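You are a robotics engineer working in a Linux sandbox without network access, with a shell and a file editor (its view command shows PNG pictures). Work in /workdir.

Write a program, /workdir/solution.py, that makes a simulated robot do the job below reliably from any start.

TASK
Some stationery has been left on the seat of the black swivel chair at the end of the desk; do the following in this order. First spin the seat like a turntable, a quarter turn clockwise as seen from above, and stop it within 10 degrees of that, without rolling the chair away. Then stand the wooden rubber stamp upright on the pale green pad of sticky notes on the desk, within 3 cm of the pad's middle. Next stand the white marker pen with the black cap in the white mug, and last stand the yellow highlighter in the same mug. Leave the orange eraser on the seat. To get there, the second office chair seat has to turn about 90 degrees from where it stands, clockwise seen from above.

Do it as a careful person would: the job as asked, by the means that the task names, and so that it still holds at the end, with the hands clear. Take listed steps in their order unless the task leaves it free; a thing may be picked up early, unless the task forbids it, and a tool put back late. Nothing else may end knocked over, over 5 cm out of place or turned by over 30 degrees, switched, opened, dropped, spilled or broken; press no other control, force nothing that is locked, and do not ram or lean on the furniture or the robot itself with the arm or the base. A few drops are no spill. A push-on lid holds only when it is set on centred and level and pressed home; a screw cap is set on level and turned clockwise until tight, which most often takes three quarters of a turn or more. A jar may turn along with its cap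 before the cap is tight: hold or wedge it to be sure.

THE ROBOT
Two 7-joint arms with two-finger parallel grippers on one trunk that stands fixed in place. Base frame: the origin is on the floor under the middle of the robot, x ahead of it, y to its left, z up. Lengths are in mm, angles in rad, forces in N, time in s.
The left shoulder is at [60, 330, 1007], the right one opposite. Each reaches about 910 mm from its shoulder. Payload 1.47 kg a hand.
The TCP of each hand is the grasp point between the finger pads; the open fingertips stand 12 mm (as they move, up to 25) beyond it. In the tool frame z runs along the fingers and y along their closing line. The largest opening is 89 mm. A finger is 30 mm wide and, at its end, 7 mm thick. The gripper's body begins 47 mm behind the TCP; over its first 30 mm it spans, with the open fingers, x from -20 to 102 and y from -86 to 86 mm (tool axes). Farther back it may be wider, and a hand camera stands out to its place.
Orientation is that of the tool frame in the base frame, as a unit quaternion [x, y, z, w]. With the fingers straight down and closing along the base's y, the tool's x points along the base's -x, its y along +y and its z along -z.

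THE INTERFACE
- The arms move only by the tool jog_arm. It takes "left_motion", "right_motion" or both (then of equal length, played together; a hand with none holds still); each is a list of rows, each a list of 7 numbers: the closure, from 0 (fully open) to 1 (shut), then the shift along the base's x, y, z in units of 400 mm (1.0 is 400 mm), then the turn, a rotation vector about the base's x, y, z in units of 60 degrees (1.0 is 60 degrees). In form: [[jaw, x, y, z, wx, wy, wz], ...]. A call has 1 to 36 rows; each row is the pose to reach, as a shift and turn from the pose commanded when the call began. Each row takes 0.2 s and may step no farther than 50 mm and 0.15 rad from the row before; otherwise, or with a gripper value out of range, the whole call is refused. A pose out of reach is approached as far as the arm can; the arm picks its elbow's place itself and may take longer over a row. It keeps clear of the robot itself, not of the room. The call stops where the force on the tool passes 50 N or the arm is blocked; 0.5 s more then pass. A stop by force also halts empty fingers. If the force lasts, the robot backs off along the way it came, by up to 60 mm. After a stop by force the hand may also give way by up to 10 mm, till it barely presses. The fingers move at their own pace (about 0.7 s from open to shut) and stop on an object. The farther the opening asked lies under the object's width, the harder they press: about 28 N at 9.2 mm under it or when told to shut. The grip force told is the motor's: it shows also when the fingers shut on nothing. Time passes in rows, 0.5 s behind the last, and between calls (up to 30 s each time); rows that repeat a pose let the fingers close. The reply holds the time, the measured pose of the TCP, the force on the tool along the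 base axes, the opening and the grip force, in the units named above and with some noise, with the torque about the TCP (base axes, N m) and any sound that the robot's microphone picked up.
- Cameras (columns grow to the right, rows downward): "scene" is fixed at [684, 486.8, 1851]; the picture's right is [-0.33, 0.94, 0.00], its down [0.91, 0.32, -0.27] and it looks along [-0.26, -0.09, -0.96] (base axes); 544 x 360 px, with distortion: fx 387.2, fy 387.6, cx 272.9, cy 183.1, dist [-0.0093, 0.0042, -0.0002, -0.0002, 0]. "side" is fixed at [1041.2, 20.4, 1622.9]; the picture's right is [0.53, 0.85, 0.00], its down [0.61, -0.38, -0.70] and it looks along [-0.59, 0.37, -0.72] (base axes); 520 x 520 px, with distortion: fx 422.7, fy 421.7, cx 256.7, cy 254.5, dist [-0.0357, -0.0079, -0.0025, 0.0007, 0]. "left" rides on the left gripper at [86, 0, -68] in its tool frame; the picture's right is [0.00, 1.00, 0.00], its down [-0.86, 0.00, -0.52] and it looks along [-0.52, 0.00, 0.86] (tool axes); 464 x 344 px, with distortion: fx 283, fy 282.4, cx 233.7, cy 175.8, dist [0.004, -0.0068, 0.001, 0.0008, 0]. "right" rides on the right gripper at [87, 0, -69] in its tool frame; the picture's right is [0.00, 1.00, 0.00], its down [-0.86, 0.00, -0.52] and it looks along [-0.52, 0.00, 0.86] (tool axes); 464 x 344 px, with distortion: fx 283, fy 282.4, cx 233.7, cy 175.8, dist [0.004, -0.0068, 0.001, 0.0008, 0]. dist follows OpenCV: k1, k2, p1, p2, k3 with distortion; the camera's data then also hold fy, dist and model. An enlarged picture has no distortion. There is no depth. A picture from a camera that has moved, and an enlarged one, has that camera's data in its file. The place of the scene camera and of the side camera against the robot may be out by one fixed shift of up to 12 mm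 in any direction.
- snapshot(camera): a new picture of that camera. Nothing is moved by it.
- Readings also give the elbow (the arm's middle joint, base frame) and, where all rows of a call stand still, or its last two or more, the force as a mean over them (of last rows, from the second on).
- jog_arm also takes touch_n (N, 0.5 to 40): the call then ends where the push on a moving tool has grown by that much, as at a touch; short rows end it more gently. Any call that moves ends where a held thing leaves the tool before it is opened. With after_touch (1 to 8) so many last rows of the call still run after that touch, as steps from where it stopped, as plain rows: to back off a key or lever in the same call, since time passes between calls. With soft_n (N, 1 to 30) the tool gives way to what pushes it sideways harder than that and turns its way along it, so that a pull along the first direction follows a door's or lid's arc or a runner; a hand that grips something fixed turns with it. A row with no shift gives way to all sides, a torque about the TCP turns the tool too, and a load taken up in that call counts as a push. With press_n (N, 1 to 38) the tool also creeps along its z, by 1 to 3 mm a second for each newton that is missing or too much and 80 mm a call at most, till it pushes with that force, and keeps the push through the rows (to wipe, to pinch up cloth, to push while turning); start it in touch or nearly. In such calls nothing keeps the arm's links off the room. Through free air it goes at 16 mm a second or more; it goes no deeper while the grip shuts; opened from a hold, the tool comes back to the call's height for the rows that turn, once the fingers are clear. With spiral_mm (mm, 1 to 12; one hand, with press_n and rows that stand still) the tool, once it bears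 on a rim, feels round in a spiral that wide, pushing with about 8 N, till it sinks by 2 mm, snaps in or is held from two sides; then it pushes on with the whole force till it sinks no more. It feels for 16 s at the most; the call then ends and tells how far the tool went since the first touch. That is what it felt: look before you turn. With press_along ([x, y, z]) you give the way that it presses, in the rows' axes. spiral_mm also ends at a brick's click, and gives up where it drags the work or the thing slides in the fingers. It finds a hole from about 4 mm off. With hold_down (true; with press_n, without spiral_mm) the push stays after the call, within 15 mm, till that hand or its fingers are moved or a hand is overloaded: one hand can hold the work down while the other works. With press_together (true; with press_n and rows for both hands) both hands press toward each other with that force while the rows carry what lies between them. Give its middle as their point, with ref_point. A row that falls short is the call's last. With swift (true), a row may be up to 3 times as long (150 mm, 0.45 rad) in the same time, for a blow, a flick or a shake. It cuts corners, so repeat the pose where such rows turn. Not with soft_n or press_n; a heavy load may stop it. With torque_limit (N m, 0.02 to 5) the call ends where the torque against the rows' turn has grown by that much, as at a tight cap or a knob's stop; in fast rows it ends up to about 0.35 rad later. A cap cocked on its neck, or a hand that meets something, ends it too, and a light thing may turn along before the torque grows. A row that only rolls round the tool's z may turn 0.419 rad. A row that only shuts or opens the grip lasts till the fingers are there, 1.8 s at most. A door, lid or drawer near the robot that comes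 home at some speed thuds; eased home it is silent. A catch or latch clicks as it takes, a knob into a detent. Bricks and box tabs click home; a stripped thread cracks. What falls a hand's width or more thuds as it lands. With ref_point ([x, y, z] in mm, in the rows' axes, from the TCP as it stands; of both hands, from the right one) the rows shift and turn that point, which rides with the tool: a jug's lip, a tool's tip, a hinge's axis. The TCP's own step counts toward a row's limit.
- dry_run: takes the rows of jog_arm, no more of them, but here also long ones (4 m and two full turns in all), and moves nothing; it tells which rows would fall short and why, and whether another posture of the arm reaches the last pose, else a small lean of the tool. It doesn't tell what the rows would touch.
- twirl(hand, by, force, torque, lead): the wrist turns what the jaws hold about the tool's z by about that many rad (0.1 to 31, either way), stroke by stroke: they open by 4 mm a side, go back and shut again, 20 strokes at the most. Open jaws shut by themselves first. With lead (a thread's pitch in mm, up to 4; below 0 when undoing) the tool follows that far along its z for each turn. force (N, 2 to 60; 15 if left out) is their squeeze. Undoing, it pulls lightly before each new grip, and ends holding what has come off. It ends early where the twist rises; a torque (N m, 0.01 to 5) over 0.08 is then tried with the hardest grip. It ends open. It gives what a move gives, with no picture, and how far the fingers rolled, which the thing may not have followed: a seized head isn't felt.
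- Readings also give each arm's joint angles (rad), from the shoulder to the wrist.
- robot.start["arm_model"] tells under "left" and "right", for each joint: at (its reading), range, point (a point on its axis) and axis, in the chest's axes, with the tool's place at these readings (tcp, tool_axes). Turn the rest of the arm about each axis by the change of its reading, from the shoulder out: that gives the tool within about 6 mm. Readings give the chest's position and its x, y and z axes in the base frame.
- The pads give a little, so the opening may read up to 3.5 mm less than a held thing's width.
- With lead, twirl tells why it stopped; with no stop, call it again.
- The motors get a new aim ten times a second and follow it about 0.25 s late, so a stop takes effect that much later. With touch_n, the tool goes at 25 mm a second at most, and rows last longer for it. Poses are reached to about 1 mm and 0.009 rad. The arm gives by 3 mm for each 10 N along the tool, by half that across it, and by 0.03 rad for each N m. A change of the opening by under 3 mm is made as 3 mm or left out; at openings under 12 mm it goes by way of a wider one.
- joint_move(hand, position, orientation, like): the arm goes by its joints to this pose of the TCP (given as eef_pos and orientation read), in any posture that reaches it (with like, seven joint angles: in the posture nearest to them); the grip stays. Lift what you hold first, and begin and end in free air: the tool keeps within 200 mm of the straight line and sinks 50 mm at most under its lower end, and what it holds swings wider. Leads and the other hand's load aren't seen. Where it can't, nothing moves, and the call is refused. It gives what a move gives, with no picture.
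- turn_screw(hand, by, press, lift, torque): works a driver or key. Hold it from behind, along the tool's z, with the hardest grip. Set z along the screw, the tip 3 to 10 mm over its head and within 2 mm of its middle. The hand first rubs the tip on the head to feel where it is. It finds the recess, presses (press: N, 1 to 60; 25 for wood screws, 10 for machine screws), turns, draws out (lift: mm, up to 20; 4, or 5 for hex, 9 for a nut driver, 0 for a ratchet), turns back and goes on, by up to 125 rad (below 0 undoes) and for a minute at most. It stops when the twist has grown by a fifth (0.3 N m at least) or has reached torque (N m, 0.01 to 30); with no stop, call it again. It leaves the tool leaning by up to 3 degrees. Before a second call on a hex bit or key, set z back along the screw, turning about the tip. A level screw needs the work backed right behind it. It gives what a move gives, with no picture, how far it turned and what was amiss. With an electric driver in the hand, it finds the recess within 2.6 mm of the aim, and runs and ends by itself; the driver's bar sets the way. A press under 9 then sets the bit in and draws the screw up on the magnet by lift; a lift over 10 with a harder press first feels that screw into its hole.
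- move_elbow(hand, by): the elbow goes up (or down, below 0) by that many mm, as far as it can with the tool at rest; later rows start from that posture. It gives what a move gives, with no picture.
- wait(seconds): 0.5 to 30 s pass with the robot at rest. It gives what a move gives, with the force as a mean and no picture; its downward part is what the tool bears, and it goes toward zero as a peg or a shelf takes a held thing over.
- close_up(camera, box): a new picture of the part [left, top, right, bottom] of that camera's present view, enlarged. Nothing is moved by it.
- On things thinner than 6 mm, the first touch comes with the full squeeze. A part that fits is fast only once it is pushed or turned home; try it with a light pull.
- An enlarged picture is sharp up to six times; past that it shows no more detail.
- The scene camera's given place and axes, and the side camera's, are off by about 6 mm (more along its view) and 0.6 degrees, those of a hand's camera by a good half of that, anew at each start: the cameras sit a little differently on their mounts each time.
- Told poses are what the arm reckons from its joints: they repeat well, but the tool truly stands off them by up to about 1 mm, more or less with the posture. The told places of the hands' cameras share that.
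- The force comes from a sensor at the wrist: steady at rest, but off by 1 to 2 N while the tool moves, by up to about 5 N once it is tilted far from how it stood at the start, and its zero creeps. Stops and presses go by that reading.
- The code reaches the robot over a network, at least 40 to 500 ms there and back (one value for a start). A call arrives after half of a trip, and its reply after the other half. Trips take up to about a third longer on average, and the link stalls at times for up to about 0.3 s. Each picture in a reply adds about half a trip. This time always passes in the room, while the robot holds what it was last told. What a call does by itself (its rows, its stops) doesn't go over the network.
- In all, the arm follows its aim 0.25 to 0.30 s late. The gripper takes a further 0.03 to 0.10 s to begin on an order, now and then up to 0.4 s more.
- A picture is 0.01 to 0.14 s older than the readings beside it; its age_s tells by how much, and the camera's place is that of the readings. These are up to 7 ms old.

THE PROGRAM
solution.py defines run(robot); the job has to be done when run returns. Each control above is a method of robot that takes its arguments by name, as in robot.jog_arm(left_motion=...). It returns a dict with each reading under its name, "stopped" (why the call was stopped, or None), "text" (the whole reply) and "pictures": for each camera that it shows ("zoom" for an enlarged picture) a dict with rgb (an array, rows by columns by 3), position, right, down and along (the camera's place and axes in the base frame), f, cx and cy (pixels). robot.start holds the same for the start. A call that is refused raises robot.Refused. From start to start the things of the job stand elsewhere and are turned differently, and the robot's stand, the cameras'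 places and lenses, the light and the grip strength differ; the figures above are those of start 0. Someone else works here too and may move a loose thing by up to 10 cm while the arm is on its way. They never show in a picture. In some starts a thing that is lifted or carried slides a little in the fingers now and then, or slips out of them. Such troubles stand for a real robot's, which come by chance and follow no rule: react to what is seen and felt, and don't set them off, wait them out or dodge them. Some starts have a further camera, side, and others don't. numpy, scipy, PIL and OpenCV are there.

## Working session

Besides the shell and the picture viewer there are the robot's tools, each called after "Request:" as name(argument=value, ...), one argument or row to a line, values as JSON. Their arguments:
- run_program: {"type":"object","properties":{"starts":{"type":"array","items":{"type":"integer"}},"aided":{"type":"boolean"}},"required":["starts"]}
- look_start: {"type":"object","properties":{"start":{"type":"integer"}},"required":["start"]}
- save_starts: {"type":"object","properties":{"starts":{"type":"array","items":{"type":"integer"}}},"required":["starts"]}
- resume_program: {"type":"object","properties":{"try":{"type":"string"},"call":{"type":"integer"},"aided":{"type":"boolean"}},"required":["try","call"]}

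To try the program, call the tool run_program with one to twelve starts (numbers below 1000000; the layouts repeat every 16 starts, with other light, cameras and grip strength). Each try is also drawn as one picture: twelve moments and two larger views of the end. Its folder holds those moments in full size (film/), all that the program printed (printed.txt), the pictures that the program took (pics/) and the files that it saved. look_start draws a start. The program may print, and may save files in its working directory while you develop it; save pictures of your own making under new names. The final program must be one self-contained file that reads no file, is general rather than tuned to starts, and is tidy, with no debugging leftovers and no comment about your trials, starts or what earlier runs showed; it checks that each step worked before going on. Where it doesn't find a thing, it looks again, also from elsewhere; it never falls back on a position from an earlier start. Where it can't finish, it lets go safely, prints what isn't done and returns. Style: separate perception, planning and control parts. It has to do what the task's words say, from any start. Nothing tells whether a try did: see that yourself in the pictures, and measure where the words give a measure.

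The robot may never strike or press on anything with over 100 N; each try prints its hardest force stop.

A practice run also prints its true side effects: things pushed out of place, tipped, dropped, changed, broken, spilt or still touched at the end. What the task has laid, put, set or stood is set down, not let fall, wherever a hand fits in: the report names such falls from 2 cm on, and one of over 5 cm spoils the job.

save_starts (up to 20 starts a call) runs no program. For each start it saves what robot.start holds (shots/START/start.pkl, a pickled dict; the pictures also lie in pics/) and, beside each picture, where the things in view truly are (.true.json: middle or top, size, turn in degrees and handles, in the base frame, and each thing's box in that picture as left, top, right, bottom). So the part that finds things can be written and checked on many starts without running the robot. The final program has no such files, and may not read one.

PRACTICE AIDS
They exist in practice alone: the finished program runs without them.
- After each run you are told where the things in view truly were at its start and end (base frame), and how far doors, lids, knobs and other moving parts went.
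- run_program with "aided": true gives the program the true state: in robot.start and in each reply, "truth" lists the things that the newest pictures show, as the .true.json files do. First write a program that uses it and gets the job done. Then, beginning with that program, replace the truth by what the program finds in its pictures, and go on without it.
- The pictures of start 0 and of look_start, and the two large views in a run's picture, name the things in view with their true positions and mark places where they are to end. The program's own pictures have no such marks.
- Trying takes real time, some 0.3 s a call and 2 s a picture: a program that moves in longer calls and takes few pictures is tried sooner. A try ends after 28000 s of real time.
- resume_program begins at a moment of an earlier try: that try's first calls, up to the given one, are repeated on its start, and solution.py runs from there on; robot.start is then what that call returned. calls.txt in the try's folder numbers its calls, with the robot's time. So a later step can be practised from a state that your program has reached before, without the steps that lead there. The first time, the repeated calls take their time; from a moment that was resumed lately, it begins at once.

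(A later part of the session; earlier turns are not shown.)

```bash
cd /workdir && ls && ls src dev runs && cat dev/mk.sh && wc -l src/*.py
```

```text
dev
my
pics
runs
shots
solution.py
src
start0
dev:
base.py
data.py
harness.py
held.py
held_data.py
held_old.pkl
lib.py
mk.sh
mugb.py
o1
o2
recs.py
rect.py
spy.py
stress.py
stress2.py
sub.py
sum.py
t1.py
t10.py
t11.py
t12.py
t13.py
t14.py
t15.py
t16.py
t17.py
t18.py
t19.py
t2.py
t20.py
t21.py
t22.py
t23.py
t24.py
t25.py
t3.py
t4.py
t5.py
t6.py
t7.py
t8.py
t9.py
x1.py
x2.py
x3.py
x4.py
x_drop.py

runs:
002_start0
003_start0
004_start0
005_start0
005_start2
005_start4
006_start0
006_start4
007_start1
007_start13
007_start14
007_start2
007_start3
007_start5
007_start6
007_start7
008_start104
008_start105
008_start106
008_start107
008_start108
008_start111
008_start116
008_start118
008_start119
008_start121
008_start123
008_start126
009_start0
011_start0
011_start13
012_start13
013_start13
014_start13
015_start13
016_start13
017_start0
017_start13
017_start2
017_start4
018_start1
018_start10
018_start11
018_start12
018_start14
018_start15
018_start3
018_start5
018_start6
018_start7
018_start8
018_start9
019_start5
020_start104
020_start105
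020_start106
020_start107
020_start108
020_start3
020_start5
020_start9
021_start109
021_start110
021_start111
021_start112
021_start114
021_start116
021_start118
021_start119
021_start121
021_start123
021_start126
021_start128
022_start0
022_start1
022_start13
022_start15
022_start2
022_start4
022_start7
022_start9
023_start1
023_start10
023_start11
023_start14
023_start15
023_start3
023_start4
023_start6

src:
a_common.py
b_perception.py
c_planning.py
d_control.py
e_job.py
cd /workdir; cat src/[a-e]_*.py > dev/lib.py
case "$1" in dev) cat src/[a-e]_*.py dev/harness.py $2 > solution.py;; final) cat src/[a-e]_*.py > solution.py;; esac
  203 src/a_common.py
  404 src/b_perception.py
  544 src/c_planning.py
  194 src/d_control.py
  344 src/e_job.py
 1689 total
```

```bash
cd /workdir && cat src/a_common.py src/b_perception.py
```

```text
"""Spin the chair's seat a quarter turn, then move the stamp to the pad and the pens to the mug.

Parts: shapes and geometry, perception, planning, control, and the job itself.
Lengths are in mm, angles in rad, forces in N, all in the robot's base frame.
"""
import itertools
from contextlib import contextmanager
from dataclasses import dataclass, field, replace

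import cv2
import numpy as np
from scipy.spatial import cKDTree
from scipy.spatial.transform import Rotation

# ======================================================================================
# Shapes and geometry
# ======================================================================================

UP = np.array([0.0, 0.0, 1.0])
EAST, NORTH = np.array([1.0, 0.0, 0.0]), np.array([0.0, 1.0, 0.0])
DEG = np.pi / 180

# The chair in its own frame: origin on the floor under the swivel, y toward the backrest.
SEAT_TOP, SEAT_OUTLINE_Z = 466.0, 445.0
SEAT_HALF_WIDTH, SEAT_FRONT, SEAT_REAR = 230.0, -230.0, 203.0
ARMREST_IN, ARMREST_OUT, ARMREST_FRONT, ARMREST_REAR = 250.0, 312.0, -128.0, 96.0
ARMREST_TOP, ARMREST_UNDER = 667.0, 638.0
POST_IN, POST_OUT, POST_HALF_WIDTH = 268.0, 287.0, 18.0
SPINE_HALF_WIDTH, SPINE_FRONT, SPINE_REAR = 33.0, 238.0, 250.0
BACK_HALF_WIDTH, BACK_HALF_THICKNESS, BACK_BULGE = 210.0, 23.0, 20.0
BACK_FOOT, BACK_HEAD = np.array([0.0, 225.0, 588.0]), np.array([0.0, 263.0, 997.0])
BACK_HEIGHT = float(np.linalg.norm(BACK_HEAD - BACK_FOOT))

DESK_TOP, DESK_END = 750.0, 480.0  # its end reaches so far from the corner by the chair
PAD_SIDE, PAD_TOP = 76.0, DESK_TOP + 10.0
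MUG_RADIUS, MUG_BORE, MUG_HANDLE_REACH = 39.0, 35.0, 78.0
MUG_FLOOR, MUG_RIM = DESK_TOP + 7.0, DESK_TOP + 95.0
BIN_RADIUS, BIN_RIM = 118.0, DESK_TOP + 190.0

STAMP, MARKER, HIGHLIGHTER, ERASER = "rubber stamp", "marker pen", "highlighter", "eraser"
LENGTH = {STAMP: 78.0, MARKER: 135.0, HIGHLIGHTER: 122.0, ERASER: 62.0}
RADIUS = {STAMP: 16.0, MARKER: 9.0, HIGHLIGHTER: 8.5, ERASER: 11.0}
MARKER_BODY = (7.0, 86.0)  # its white part, from the foot
STAMP_BLOCK = np.array([60.0, 28.0, 20.0])
STAMP_KNOB_Z = LENGTH[STAMP] - RADIUS[STAMP]

FULL_OPENING = 89.0


class Trouble(Exception):
    """A step could not be carried out as planned."""


@contextmanager
def tolerating_trouble():
    try:
        yield
    except Trouble as trouble:
        print(f"Setback: {trouble}.")


def ramp(x, low, high):
    return np.clip((x - low) / (high - low), 0, 1)


def unit(v):
    v = np.asarray(v, float)
    return v / np.maximum(np.linalg.norm(v, axis=-1, keepdims=True), 1e-9)


def turn(axis, angle):
    return Rotation.from_rotvec(unit(axis) * angle).as_matrix()


def heading(angle):
    return np.array([np.cos(angle), np.sin(angle), 0.0])


def azimuth(v):
    return float(np.arctan2(v[1], v[0]))


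def wrap(angle):
    return (angle + np.pi) % (2 * np.pi) - np.pi


def at_height(p, z):
    return np.array([p[0], p[1], z], float)


def frame(z, x_hint):
    """Axes whose z is given and whose x lies as near x_hint as it can."""
    z = unit(z)
    x = unit(x_hint - np.dot(x_hint, z) * z)
    return np.column_stack([x, np.cross(z, x), z])


@dataclass
class Pose:
    p: np.ndarray
    R: np.ndarray = field(default_factory=lambda: np.eye(3))

    def __matmul__(self, other):
        return Pose(self.p + self.R @ other.p, self.R @ other.R)

    def inverse(self):
        return Pose(-self.R.T @ self.p, self.R.T)

    def apply(self, points):
        return np.asarray(points, float) @ self.R.T + self.p

    def shifted(self, by):
        return Pose(self.p + by, self.R)

    def turned(self, axis, angle, about):
        R = turn(axis, angle)
        return Pose(about + R @ (self.p - about), R @ self.R)

    def distance_to(self, other):
        return float(np.linalg.norm(other.p - self.p))

    def angle_to(self, other):
        return float(Rotation.from_matrix(other.R @ self.R.T).magnitude())

    def toward(self, other, share):
        twist = Rotation.from_matrix(other.R @ self.R.T).as_rotvec()
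        return Pose(self.p + share * (other.p - self.p),
                    Rotation.from_rotvec(share * twist).as_matrix() @ self.R)


def chair_pose(x, y, yaw):
    return Pose(np.array([x, y, 0.0]), turn(UP, yaw))


def backrest_pose():
    return Pose(BACK_FOOT, frame(BACK_HEAD - BACK_FOOT, EAST))


def yaw_of(pose):
    return azimuth(pose.R[:, 0])


def rests(name):
    """The poses in which a thing can rest with its middle over the origin; the stamp's first is upright."""
    def lying(height, x_hint, droop=0.0):
        axis = np.cos(droop) * EAST - np.sin(droop) * UP
        return Pose(height * UP - axis * LENGTH[name] / 2, frame(axis, x_hint))

    if name == STAMP:
        return [Pose(np.zeros(3)), lying(15.0, NORTH), lying(23.0, UP, droop=18 * DEG)]
    return [lying(9.0 if name == ERASER else RADIUS[name], UP)]


@dataclass
class Thing:
    """A pen or the stamp. Its frame has the origin at its foot and z toward its cap or knob."""
    name: str
    pose: Pose
    support: float = SEAT_TOP

    @property
    def axis(self):
        return self.pose.R[:, 2]

    @property
    def middle(self):
        return self.pose.p + self.axis * LENGTH[self.name] / 2

    @property
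    def upright(self):
        return self.axis[2] > np.cos(15 * DEG)

    def balls(self):
        """Rows of x, y, z, radius that cover it."""
        if self.name == STAMP:
            local = [[x, 0, 11, 15] for x in (-19, 0, 19)] + [[0, 0, 34, 11], [0, 0, STAMP_KNOB_Z, 16]]
        else:
            radius = RADIUS[self.name]
            local = [[0, 0, z, radius] for z in np.linspace(6, LENGTH[self.name] - 6, 12)]
        local = np.array(local, float)
        return np.column_stack([self.pose.apply(local[:, :3]), local[:, 3]])


@dataclass
class Room:
    """Where things were last seen. The desk's pose is that of its corner by the chair."""
    chair: Pose = None
    desk: Pose = None
    bin: np.ndarray = None
    pad: np.ndarray = None
    mug: np.ndarray = None
    things: dict = field(default_factory=dict)

    def place_of(self, name):
        """Where a thing is to be stood."""
        return self.pad if name == STAMP else self.mug

    def shift_place(self, name, place):
        """Set where the thing's pad or mug is; what stands there goes along."""
        for thing in self.things.values():
            if thing.support == place[2]:
                thing.pose = thing.pose.shifted(place - self.place_of(name))
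        setattr(self, "pad" if name == STAMP else "mug", place)

# ======================================================================================
# Perception
# ======================================================================================

# Tones, from a pixel's log brightness and its log ratios of red to green and green to blue.
# An edge of a thing shows as a step of about 1 or more in its tone. ANY is a step either way.
DARK, BRIGHT, WHITE, ANY, WARM, YELLOW, WOOD, ORANGE, MINT, GREEN = range(10)
TONES = {
    DARK: lambda light, rg, gb: -3 * light,
    BRIGHT: lambda light, rg, gb: 3 * light - 3 * np.maximum(np.abs(rg) + np.abs(gb) - 0.25, 0),
    WHITE: lambda light, rg, gb: 1.7 * light - 3.5 * ramp(gb, 0.2, 0.6),
    ANY: lambda light, rg, gb: 3 * light,
    WARM: lambda light, rg, gb: 10 * (rg + gb),
    YELLOW: lambda light, rg, gb: 2.5 * ramp(gb - 1.5 * rg, 0.12, 0.5) * ramp(rg, -0.13, -0.03),
    WOOD: lambda light, rg, gb: (2.5 * ramp(rg, 0.05, 0.2) * ramp(gb, 0.08, 0.25) * ramp(rg, 0.56, 0.44)
                                 * ramp(gb - 1.5 * rg, 0.35, 0.15)),
    ORANGE: lambda light, rg, gb: 2.5 * ramp(rg, 0.3, 0.5) * ramp(gb, 0.35, 0.6),
    MINT: lambda light, rg, gb: 1.5 * light - 12 * np.clip(rg, -0.22, 0.06) * ramp(gb, 0.45, 0.3),
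    GREEN: lambda light, rg, gb: 2.5 * ramp(-rg, 0.25, 0.5) * ramp(gb, 0.1, 0.3),
}


class View:
    """A picture, freed of distortion, with its camera."""

    def __init__(self, picture):
        self.place = np.array(picture["position"], float)
        self.axes = np.array([picture["right"], picture["down"], picture["along"]], float)
        self.focal = np.array([picture["f"], picture.get("fy", picture["f"])], float)
        self.centre = np.array([picture["cx"], picture["cy"]], float)
        rgb = np.asarray(picture["rgb"], np.float32)
        self.size = np.array(rgb.shape[1::-1])
        if picture.get("dist") is not None and np.any(picture["dist"]):
            K = np.array([[self.focal[0], 0, self.centre[0]], [0, self.focal[1], self.centre[1]], [0, 0, 1]])
            maps = cv2.initUndistortRectifyMap(K, np.array(picture["dist"], float), None, K, rgb.shape[1::-1], cv2.CV_32FC1)
            rgb = cv2.remap(rgb, *maps, cv2.INTER_LINEAR, borderMode=cv2.BORDER_REPLICATE)
        red, green, blue = np.log(cv2.GaussianBlur(rgb, (0, 0), 0.8) + 6).transpose(2, 0, 1)
        self.colour = (np.log(rgb.mean(2) + 6), red - green, green - blue)
        self._tones = {}

    def project(self, points):
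        local = (np.asarray(points, float) - self.place) @ self.axes.T
        return local[..., :2] / np.maximum(local[..., 2:], 1.0) * self.focal + self.centre

    def shows(self, points, border=0):
        pixels = self.project(points)
        return np.all((pixels >= border) & (pixels <= self.size - 1 - border), -1)

    def pixel_size(self, point):
        return float(np.linalg.norm(point - self.place) / self.focal[0])

    def sample(self, tone, pixels, blur):
        """The tone at rows of pixels, blurred by so many pixels."""
        key = tone, round(blur, 1)
        if key not in self._tones:
            self._tones[key] = cv2.GaussianBlur(TONES[tone](*self.colour).astype(np.float32), (0, 0), key[1])
        return cv2.remap(self._tones[key], np.ascontiguousarray(pixels, np.float32), None, cv2.INTER_LINEAR,
                         borderMode=cv2.BORDER_REPLICATE)


class Outline:
    """Short pieces of a thing's edges, in its own frame, each with the tone on its inner side.

    A piece runs along a step through a point, at a radius from it. It shows when just one of its
    two faces is turned to the camera.
    """

    def __init__(self):
        self.pieces = []

    def _add(self, tone, point, step, out, faces, radius=0.0, depth=99.0):
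        self.pieces.append(np.concatenate([point, step, out, *faces, [radius, depth, tone]]))
        return self

    def line(self, tone, a, b, out, faces, count, weight=1.0):
        a, b = np.array(a, float), np.array(b, float)
        for share in (np.arange(count) + 0.5) / count:
            self._add(tone, a + share * (b - a), weight * (b - a) / count, out, faces)
        return self

    def block(self, tone, low, high, spacing, corner=0.0, weight=1.0, within=Pose(np.zeros(3))):
        """The silhouette of a box whose edges stop short of its rounded corners."""
        bounds, axes = np.array([low, high], float), within.R.T
        for along, first, second in itertools.product(range(3), (0, 1), (0, 1)):
            i, j = (along + 1) % 3, (along + 2) % 3
            ends = bounds + [[corner], [-corner]]
            ends[:, i], ends[:, j] = bounds[first, i], bounds[second, j]
            length = ends[1, along] - ends[0, along]
            if length > spacing / 3:
                faces = (2 * first - 1) * axes[i], (2 * second - 1) * axes[j]
                self.line(tone, *within.apply(ends), sum(faces), faces, int(np.ceil(length / spacing)), weight)
        return self

    def rod(self, tone, low, high, radius, count):
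        """The two sides of a round part along z."""
        for share, side in itertools.product((np.arange(count) + 0.5) / count, (-1, 1)):
            self._add(tone, (low + share * (high - low)) * UP, (high - low) / count * UP, side * ASKEW, (UP, -UP), radius)
        return self

    def ring(self, tone, z, radius, count, out, faces, depth=99.0, weight=1.0):
        """A circle about z. Its outward direction and its faces are given as (radial, z) pairs."""
        for angle in np.arange(count) * 2 * np.pi / count:
            radial = heading(angle)
            self._add(tone, radius * radial + z * UP, np.cross(UP, radial) * weight * 2 * np.pi * radius / count,
                      out[0] * radial + out[1] * UP, [r * radial + h * UP for r, h in faces], depth=depth)
        return self

    def ball(self, tone, centre, radius):
        for direction, side in itertools.product(itertools.product((1, 0, -1), repeat=3), (-1, 1)):
            if direction > (0, 0, 0):
                step = unit(direction)
                self._add(tone, centre, step * radius / 3, side * ASKEW, (step, -step), radius)
        return self

    def match(self, view, p, R, width, hidden=None):
        """How well the view bears the outline out at each pose, from -1 to 1.

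        Tones are compared at the given width on either side of the edges.
        """
        pieces = np.array(self.pieces, np.float32)
        point, step, out, first, second = (pieces[:, k:k + 3] for k in range(0, 15, 3))
        radius, depth, tones = pieces[:, 15:].T
        pixel = view.pixel_size(p.mean(0))
        width = max(width, 1.2 * pixel)
        eye = np.einsum("pji,pj->pi", R, view.place - p).astype(np.float32)
        rays = point - eye[:, None]
        normal = np.cross(step, rays)
        span = np.sqrt(np.einsum("pmi,pmi->pm", normal, normal)) + 1e-6
        normal *= (np.sign(np.einsum("pmi,mi->pm", normal, out)) / span)[..., None]
        weight = span * ((np.einsum("pmi,mi->pm", rays, first) < 0) ^ (np.einsum("pmi,mi->pm", rays, second) < 0))
        to_camera = (view.axes @ R).transpose(0, 2, 1).astype(np.float32)
        rays, normal = rays @ to_camera, normal @ to_camera
        sides = []
        for offset in (radius - np.minimum(width, depth), radius + np.float32(width)):
            local = rays + offset[:, None] * normal
            sides.append(local[..., :2] / np.maximum(local[..., 2:], 1) * view.focal.astype(np.float32)
                         + view.centre.astype(np.float32))
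        contrast = np.zeros_like(span)
        for tone in np.unique(tones).astype(int):
            inner, outer = (view.sample(tone, side[:, tones == tone], 0.5 * width / pixel) for side in sides)
            contrast[:, tones == tone] = np.abs(inner - outer) if tone == ANY else inner - outer
        across, down = sides[1][..., 0], sides[1][..., 1]
        contrast *= (across > 0) & (down > 0) & (across < view.size[0] - 1) & (down < view.size[1] - 1)
        if hidden:
            contrast *= ~hidden(view, point @ R.transpose(0, 2, 1) + p[:, None])
        return (weight * contrast / np.sqrt(1 + contrast ** 2)).sum(1) / (weight.sum(1) + 1e-6)


ASKEW = unit([0.83, 0.51, 0.23])  # parallel to none of the outlines' steps
SILHOUETTE_TOP, SILHOUETTE_FOOT = ((1, 1), ((1, 0), (0, 1))), ((1, -1), ((1, 0), (0, -1)))
FROM_ABOVE, FROM_OUTSIDE = ((0, 1), (0, 0)), ((1, 0), (0, 0))


def chair_outline():
    shape = Outline().block(DARK, [-SEAT_HALF_WIDTH, SEAT_FRONT, SEAT_OUTLINE_Z - 1],
                            [SEAT_HALF_WIDTH, SEAT_REAR, SEAT_OUTLINE_Z], 70, corner=45)
    for side in (-1, 1):
        left, right = sorted([side * ARMREST_IN, side * ARMREST_OUT])
        shape.block(DARK, [left + 3, ARMREST_FRONT, ARMREST_UNDER], [right - 3, ARMREST_REAR, ARMREST_TOP - 3], 45, corner=12)
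        left, right = sorted([side * POST_IN, side * POST_OUT])
        shape.block(DARK, [left, -POST_HALF_WIDTH, 440], [right, POST_HALF_WIDTH, 610], 40, corner=30, weight=4)
    shape.block(DARK, [-SPINE_HALF_WIDTH, SPINE_FRONT, 420], [SPINE_HALF_WIDTH, SPINE_REAR, 580], 40, corner=30, weight=4)
    corner = np.array([BACK_HALF_WIDTH, BACK_HALF_THICKNESS, 0])
    return shape.block(DARK, -corner, corner + BACK_HEIGHT * UP, 110, corner=45, weight=0.5, within=backrest_pose())


def desk_edges():
    """The edges at the corner nearest the chair; the top stretches from there along x and against y."""
    end, front = Outline(), Outline()
    for tone in (BRIGHT, WARM):
        end.line(tone, [10, 0, 0], [520, 0, 0], NORTH, (UP, 0 * UP), 14)
        front.line(tone, [0, -10, 0], [0, -360, 0], -EAST, (UP, 0 * UP), 10)
    return end, front


def pad_outline():
    return Outline().block(MINT, [-PAD_SIDE / 2, -PAD_SIDE / 2, DESK_TOP - PAD_TOP + 4], [PAD_SIDE / 2, PAD_SIDE / 2, 0], 16, corner=2)


def mug_outline():
    height, lip = MUG_RIM - DESK_TOP, (MUG_RADIUS - MUG_BORE) / 2
    return (Outline().ring(BRIGHT, height, MUG_RADIUS, 24, *SILHOUETTE_TOP, depth=lip)
            .ring(BRIGHT, height, MUG_BORE, 24, (-1, 0), FROM_ABOVE, depth=lip)
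            .rod(ANY, 6, height, MUG_RADIUS, 5).ring(ANY, 2, MUG_RADIUS - 1, 16, *SILHOUETTE_FOOT))


def bin_outline():
    return (Outline().ring(GREEN, 0, BIN_RADIUS, 24, (1, 0), FROM_ABOVE, depth=10)
            .ring(GREEN, 0, BIN_RADIUS - 22, 24, (-1, 0), FROM_ABOVE, depth=10))


def thing_outline(name, on_seat):
    length, radius, shape = LENGTH[name], RADIUS[name], Outline()
    if name == STAMP:
        shape.block(WOOD, STAMP_BLOCK * [-0.5, -0.5, 0.3], STAMP_BLOCK * [0.5, 0.5, 1], 13, corner=2)
        return shape.rod(WOOD, STAMP_BLOCK[2] + 4, STAMP_KNOB_Z - radius - 3, 7, 2).ball(WOOD, STAMP_KNOB_Z * UP, radius)
    if name == ERASER:
        return (shape.block(ORANGE, [-5, -radius, 0], [1, radius, 40], 12)
                .block(WHITE, [-5, -radius, 40], [1, radius, length], 12, weight=0.5))
    if name == HIGHLIGHTER:
        return (shape.rod(YELLOW, 8, length - 3, radius, 9).ring(YELLOW, 8, radius, 8, (0, -1), FROM_OUTSIDE)
                .ring(YELLOW, length, radius - 1, 8, *SILHOUETTE_TOP)
                .rod(WHITE, 1, 8, radius - 0.5, 1).ring(WHITE, 0, radius - 1, 8, *SILHOUETTE_FOOT))
    low, high = MARKER_BODY
    if on_seat:
        return (shape.rod(WHITE, low, high, radius, 7).ring(WHITE, low, radius, 8, (0, -1), FROM_OUTSIDE)
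                .ring(WHITE, high, radius, 8, (0, 1), FROM_OUTSIDE))
    return (shape.rod(ANY, low, high, radius, 7).ring(BRIGHT, low, radius, 12, (0, -1), FROM_OUTSIDE, weight=5)
            .ring(BRIGHT, high, radius, 12, (0, 1), FROM_OUTSIDE, weight=5)
            .rod(DARK, 1, low - 1, radius, 1).ring(DARK, 0, radius, 12, *SILHOUETTE_FOOT, depth=low / 2)
            .rod(DARK, high + 2, length - 2, radius + 0.5, 5).ring(DARK, length, radius, 8, *SILHOUETTE_TOP))


@dataclass
class Search:
    """Poses around a guess: shifted along, and turned about, the axes of a hub, within six limits.

    Steps are as fine as a width in mm; turns count by the lever.
    """
    guess: Pose
    hub: Pose
    limits: tuple
    lever: float

    def poses(self, moves):
        turns = Rotation.from_rotvec(moves[:, 3:] @ self.hub.R.T / self.lever).as_matrix()
        return self.hub.p + moves[:, :3] @ self.hub.R.T + turns @ (self.guess.p - self.hub.p), turns @ self.guess.R

    def run(self, rate, coarse, fine, keep=5):
        """The best (score, pose) pairs under rate(places, axes, width), best first."""
        reach = np.array(self.limits, float) * np.repeat([1, self.lever], 3)
        grid = np.stack(np.meshgrid(*[np.linspace(-r, r, 1 + 2 * int(np.ceil(r / coarse))) for r in reach]), -1).reshape(-1, 6)
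        scores = np.concatenate([rate(*self.poses(part), coarse) for part in np.array_split(grid, 1 + len(grid) // 2000)])
        rng, found = np.random.default_rng(0), []
        for _ in range(min(keep, len(grid))):
            best = grid[scores.argmax()]
            scores[np.abs(grid - best).max(1) < 2.5 * coarse] = -2
            for spread in np.geomspace(0.8 * coarse, 0.15 * fine, 7):
                moves = np.clip(best + spread * rng.normal(size=(120, 6)) * (reach > 0), -reach, reach)
                best = moves[np.argsort(-rate(*self.poses(moves), max(fine, spread)))[:8]].mean(0)
            p, R = self.poses(best[None])
            found.append((float(rate(p, R, fine)[0]), Pose(p[0], R[0])))
        return sorted(found, key=lambda pair: -pair[0])


def fit(views, outline, search, coarse, fine, keep=5, hidden=None, doubt=lambda p, R: 0):
    """Poses of the outline that the views bear out together, less the doubt in them: (score, pose) pairs."""
    def rate(p, R, width):
        return np.mean([outline.match(view, p, R, width, hidden) for view in views], 0) - doubt(p, R)

    return search.run(rate, coarse, fine, keep)


def surest(fits, least):
    """The pose of the best fit, if its score is convincing."""
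    score, pose = max(fits, key=lambda pair: pair[0])
    return pose if score >= least else None


@dataclass
class Area:
    """A level rectangle: its middle and axes, and how far it reaches along x and y."""
    pose: Pose
    reach: tuple

    def search(self, guess, spin, lever):
        return Search(guess, self.pose, (*self.reach, 0, 0, 0, spin), lever)

    def holds(self, points, slack=0.0):
        return np.all(np.abs(self.pose.inverse().apply(points)[..., :2]) <= np.add(self.reach, slack), -1)


def around(place, reach):
    return Area(Pose(np.array(place, float)), (reach, reach))


def seat_area(chair):
    return Area(Pose(at_height(chair.apply([0, (SEAT_FRONT + SEAT_REAR) / 2, 0]), SEAT_TOP), chair.R),
                (SEAT_HALF_WIDTH - 15, (SEAT_REAR - SEAT_FRONT) / 2 - 15))


def desk_area(desk):
    return Area(Pose(at_height(desk.apply([DESK_END / 2, -DESK_END / 2, 0]), DESK_TOP), desk.R), (DESK_END / 2, DESK_END / 2))


# What the arms can work on lies in front of the robot: a chair to its left, a desk's corner about its middle.
CHAIR_RANGE = Area(Pose(np.array([560.0, 350.0, 0.0])), (250, 350))
DESK_RANGE = Area(Pose(np.array([340.0, 0.0, DESK_TOP])), (145, 280))


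def find_chair(views, near=None):
    if near is None:
        return surest(fit(views, chair_outline(), CHAIR_RANGE.search(CHAIR_RANGE.pose, np.pi, 300), 26, 5, keep=8), 0.3)
    return surest(fit(views, chair_outline(), around(near.p, 50).search(near, 30 * DEG, 300), 16, 4, keep=3), 0.3)


def find_desk(view):
    """The desk's corner, if both of its edges show."""
    def scores(p, R, width):
        return np.array([edge.match(view, p, R, width) for edge in desk_edges()])

    fits = DESK_RANGE.search(DESK_RANGE.pose, 0.2, 300).run(lambda p, R, width: [0.6, 0.4] @ scores(p, R, width), 14, 6)
    pose = fits[0][1]
    return surest([(scores(pose.p[None], pose.R[None], 6).min(), pose)], 0.35)


def find_bin(views, desk):
    area = around(at_height(desk.apply([DESK_END, -DESK_END / 2, 0]), BIN_RIM), 330)
    pose = surest(fit(views, bin_outline(), area.search(area.pose, 0, 100), 12, 6), 0.15)
    return pose and pose.p


def find_place(views, name, area, expected=None):
    """The middle of the pad's top (for the stamp) or of the mug's floor. Where expected, less of it need show."""
    def doubt(p, R):
        return 0 if expected is None else -0.15 * ramp(np.linalg.norm((p - expected)[:, :2], axis=1), 26, 16)

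    if name == STAMP:
        search = area.search(Pose(at_height(area.pose.p, PAD_TOP)), np.pi / 4, 40)
        pose = surest(fit(views, pad_outline(), search, 9, 2.5, doubt=doubt), 0.6)
        return pose and pose.p
    search = area.search(Pose(at_height(area.pose.p, DESK_TOP)), 0, 40)
    pose = surest(fit(views, mug_outline(), search, 4, 1.5, keep=10, doubt=doubt), 0.46)
    return pose and at_height(pose.p, MUG_FLOOR)


def cap_forward(view, marker):
    """The marker's pose, turned about its white body if the cap's faint streak lies at the other end."""
    def streak(pose):
        across = unit(np.cross(pose.R[:, 2], view.place - pose.p))
        strip = pose.apply(np.linspace(MARKER_BODY[1] + 10, LENGTH[MARKER] - 7, 16)[:, None, None] * UP)
        light = view.sample(ANY, view.project(strip + np.linspace(-15, 15, 31)[:, None] * across), 0.6)
        return np.abs(np.median(np.gradient(cv2.GaussianBlur(light, (0, 0), 1.0), axis=1), 0)).mean()

    return max(marker, marker.turned(UP, np.pi, marker.apply(np.mean(MARKER_BODY) * UP)), key=streak)


CONVINCING = {STAMP: 0.42, MARKER: 0.58, HIGHLIGHTER: 0.45, ERASER: 0.48}


def find_resting(views, name, area, least=None):
    """The thing, if it lies on the area or, for the stamp, stands there."""
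    support, fits = area.pose.p[2], []
    for rest in rests(name):
        search = area.search(rest.shifted(area.pose.p), np.pi / 2 if Thing(name, rest).upright else np.pi, LENGTH[name] / 3)
        fits += fit(views, thing_outline(name, support == SEAT_TOP), search, 8, 2, keep=6)
    pose = surest(fits, least or CONVINCING[name])
    if pose and name == MARKER and support == SEAT_TOP:
        pose = cap_forward(views[-1], pose)
    return pose and Thing(name, pose, support)


def find_held(views, load, tool):
    """The load in the tool's frame, which may have slid and swung between the fingers."""
    guess, grip = tool @ load.pose, load.pose.inverse().p

    def by_fingers(view, points):
        local = tool.inverse().apply(points)
        return (np.abs(local[..., 0]) < 17) & (local[..., 2] < 27) & (abs(tool.inverse().apply(view.place)[1]) > 50)

    def doubt(p, R):
        return 0.0002 * np.sum((p + R @ grip - tool.p) ** 2, 1) + 0.3 * np.sum((R[:, :, 2] - guess.R[:, 2]) ** 2, 1)

    search = Search(guess, tool, (20, 4, 14, 0, 35 * DEG, 0), 0.8 * LENGTH[load.name])
    pose = surest(fit(views, thing_outline(load.name, False), search, 5, 1.5, 4, by_fingers, doubt), 0.17 if load.name == STAMP else 0.33)
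    return pose and Thing(load.name, tool.inverse() @ pose)


def find_in_mug(views, name, mug):
    """A pen that stands on the mug's floor, either way up, and leans on its rim."""
    length, play = LENGTH[name], MUG_BORE - RADIUS[name] + 6

    def by_wall(view, points):
        depth = np.maximum(MUG_RIM - points[..., 2:], 0)
        crossing = points + (view.place - points) * depth / (view.place[2] - points[..., 2:])
        return (depth[..., 0] > 0) & (np.linalg.norm((crossing - mug)[..., :2], axis=-1) > MUG_BORE - 3)

    def doubt(p, R):
        at_floor, at_rim = (np.linalg.norm((p + R[:, :, 2] * (z - p[:, 2:]) / R[:, 2:, 2] - mug)[:, :2], axis=1)
                            for z in (MUG_FLOOR, MUG_RIM))
        end_on = ramp(np.linalg.norm(np.cross(R[:, :, 2], unit(mug + 60 * UP - views[0].place)), axis=1), 0.5, 0.1)
        return ramp(np.maximum(at_floor, at_rim), play, play + 20) + 0.3 * ramp(at_rim, play - 12, 0) + 0.6 * end_on

    fits = []
    for guess in (Pose(mug), Pose(mug + length * UP, turn(EAST, np.pi))):
        search = Search(guess, Pose(mug), (play, play, 0, 32 * DEG, 32 * DEG, 0), 70)
        fits += fit(views, thing_outline(name, False), search, 8, 2, 4, by_wall, doubt)
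    pose = surest(fits, 0.5 if name == MARKER else 0.25)
    return pose and Thing(name, pose, MUG_FLOOR)


def find_bare_patches(view, area):
    """Poses of strips on the desk, a pen long, where nothing shows: no thing and no edge."""
    steps = [np.arange(-reach, reach, 20.0) for reach in area.reach]
    patches = [area.pose @ Pose(np.array([x, y, 0]), R) for R in [turn(UP, angle * DEG) for angle in range(0, 180, 30)]
               for x, y in itertools.product(*steps)]
    strip = np.array([[x, y, 0] for x in np.linspace(-80, 80, 33) for y in np.linspace(-40, 40, 17)])
    points = np.array([patch.apply(strip) for patch in patches])
    pixels = view.project(points)
    rough = sum(np.abs(view.sample(tone, pixels, 1.0) - view.sample(tone, pixels, 4.0)) for tone in (ANY, YELLOW)).max(1)
    level = np.abs(view.sample(ANY, pixels, 4.0).mean(1) - np.median(view.sample(ANY, pixels, 4.0)))
    inside = area.holds(points).all(1) & view.shows(points).all(1)
    return list(itertools.compress(patches, inside & (rough < 0.25) & (level < 1.0)))
```

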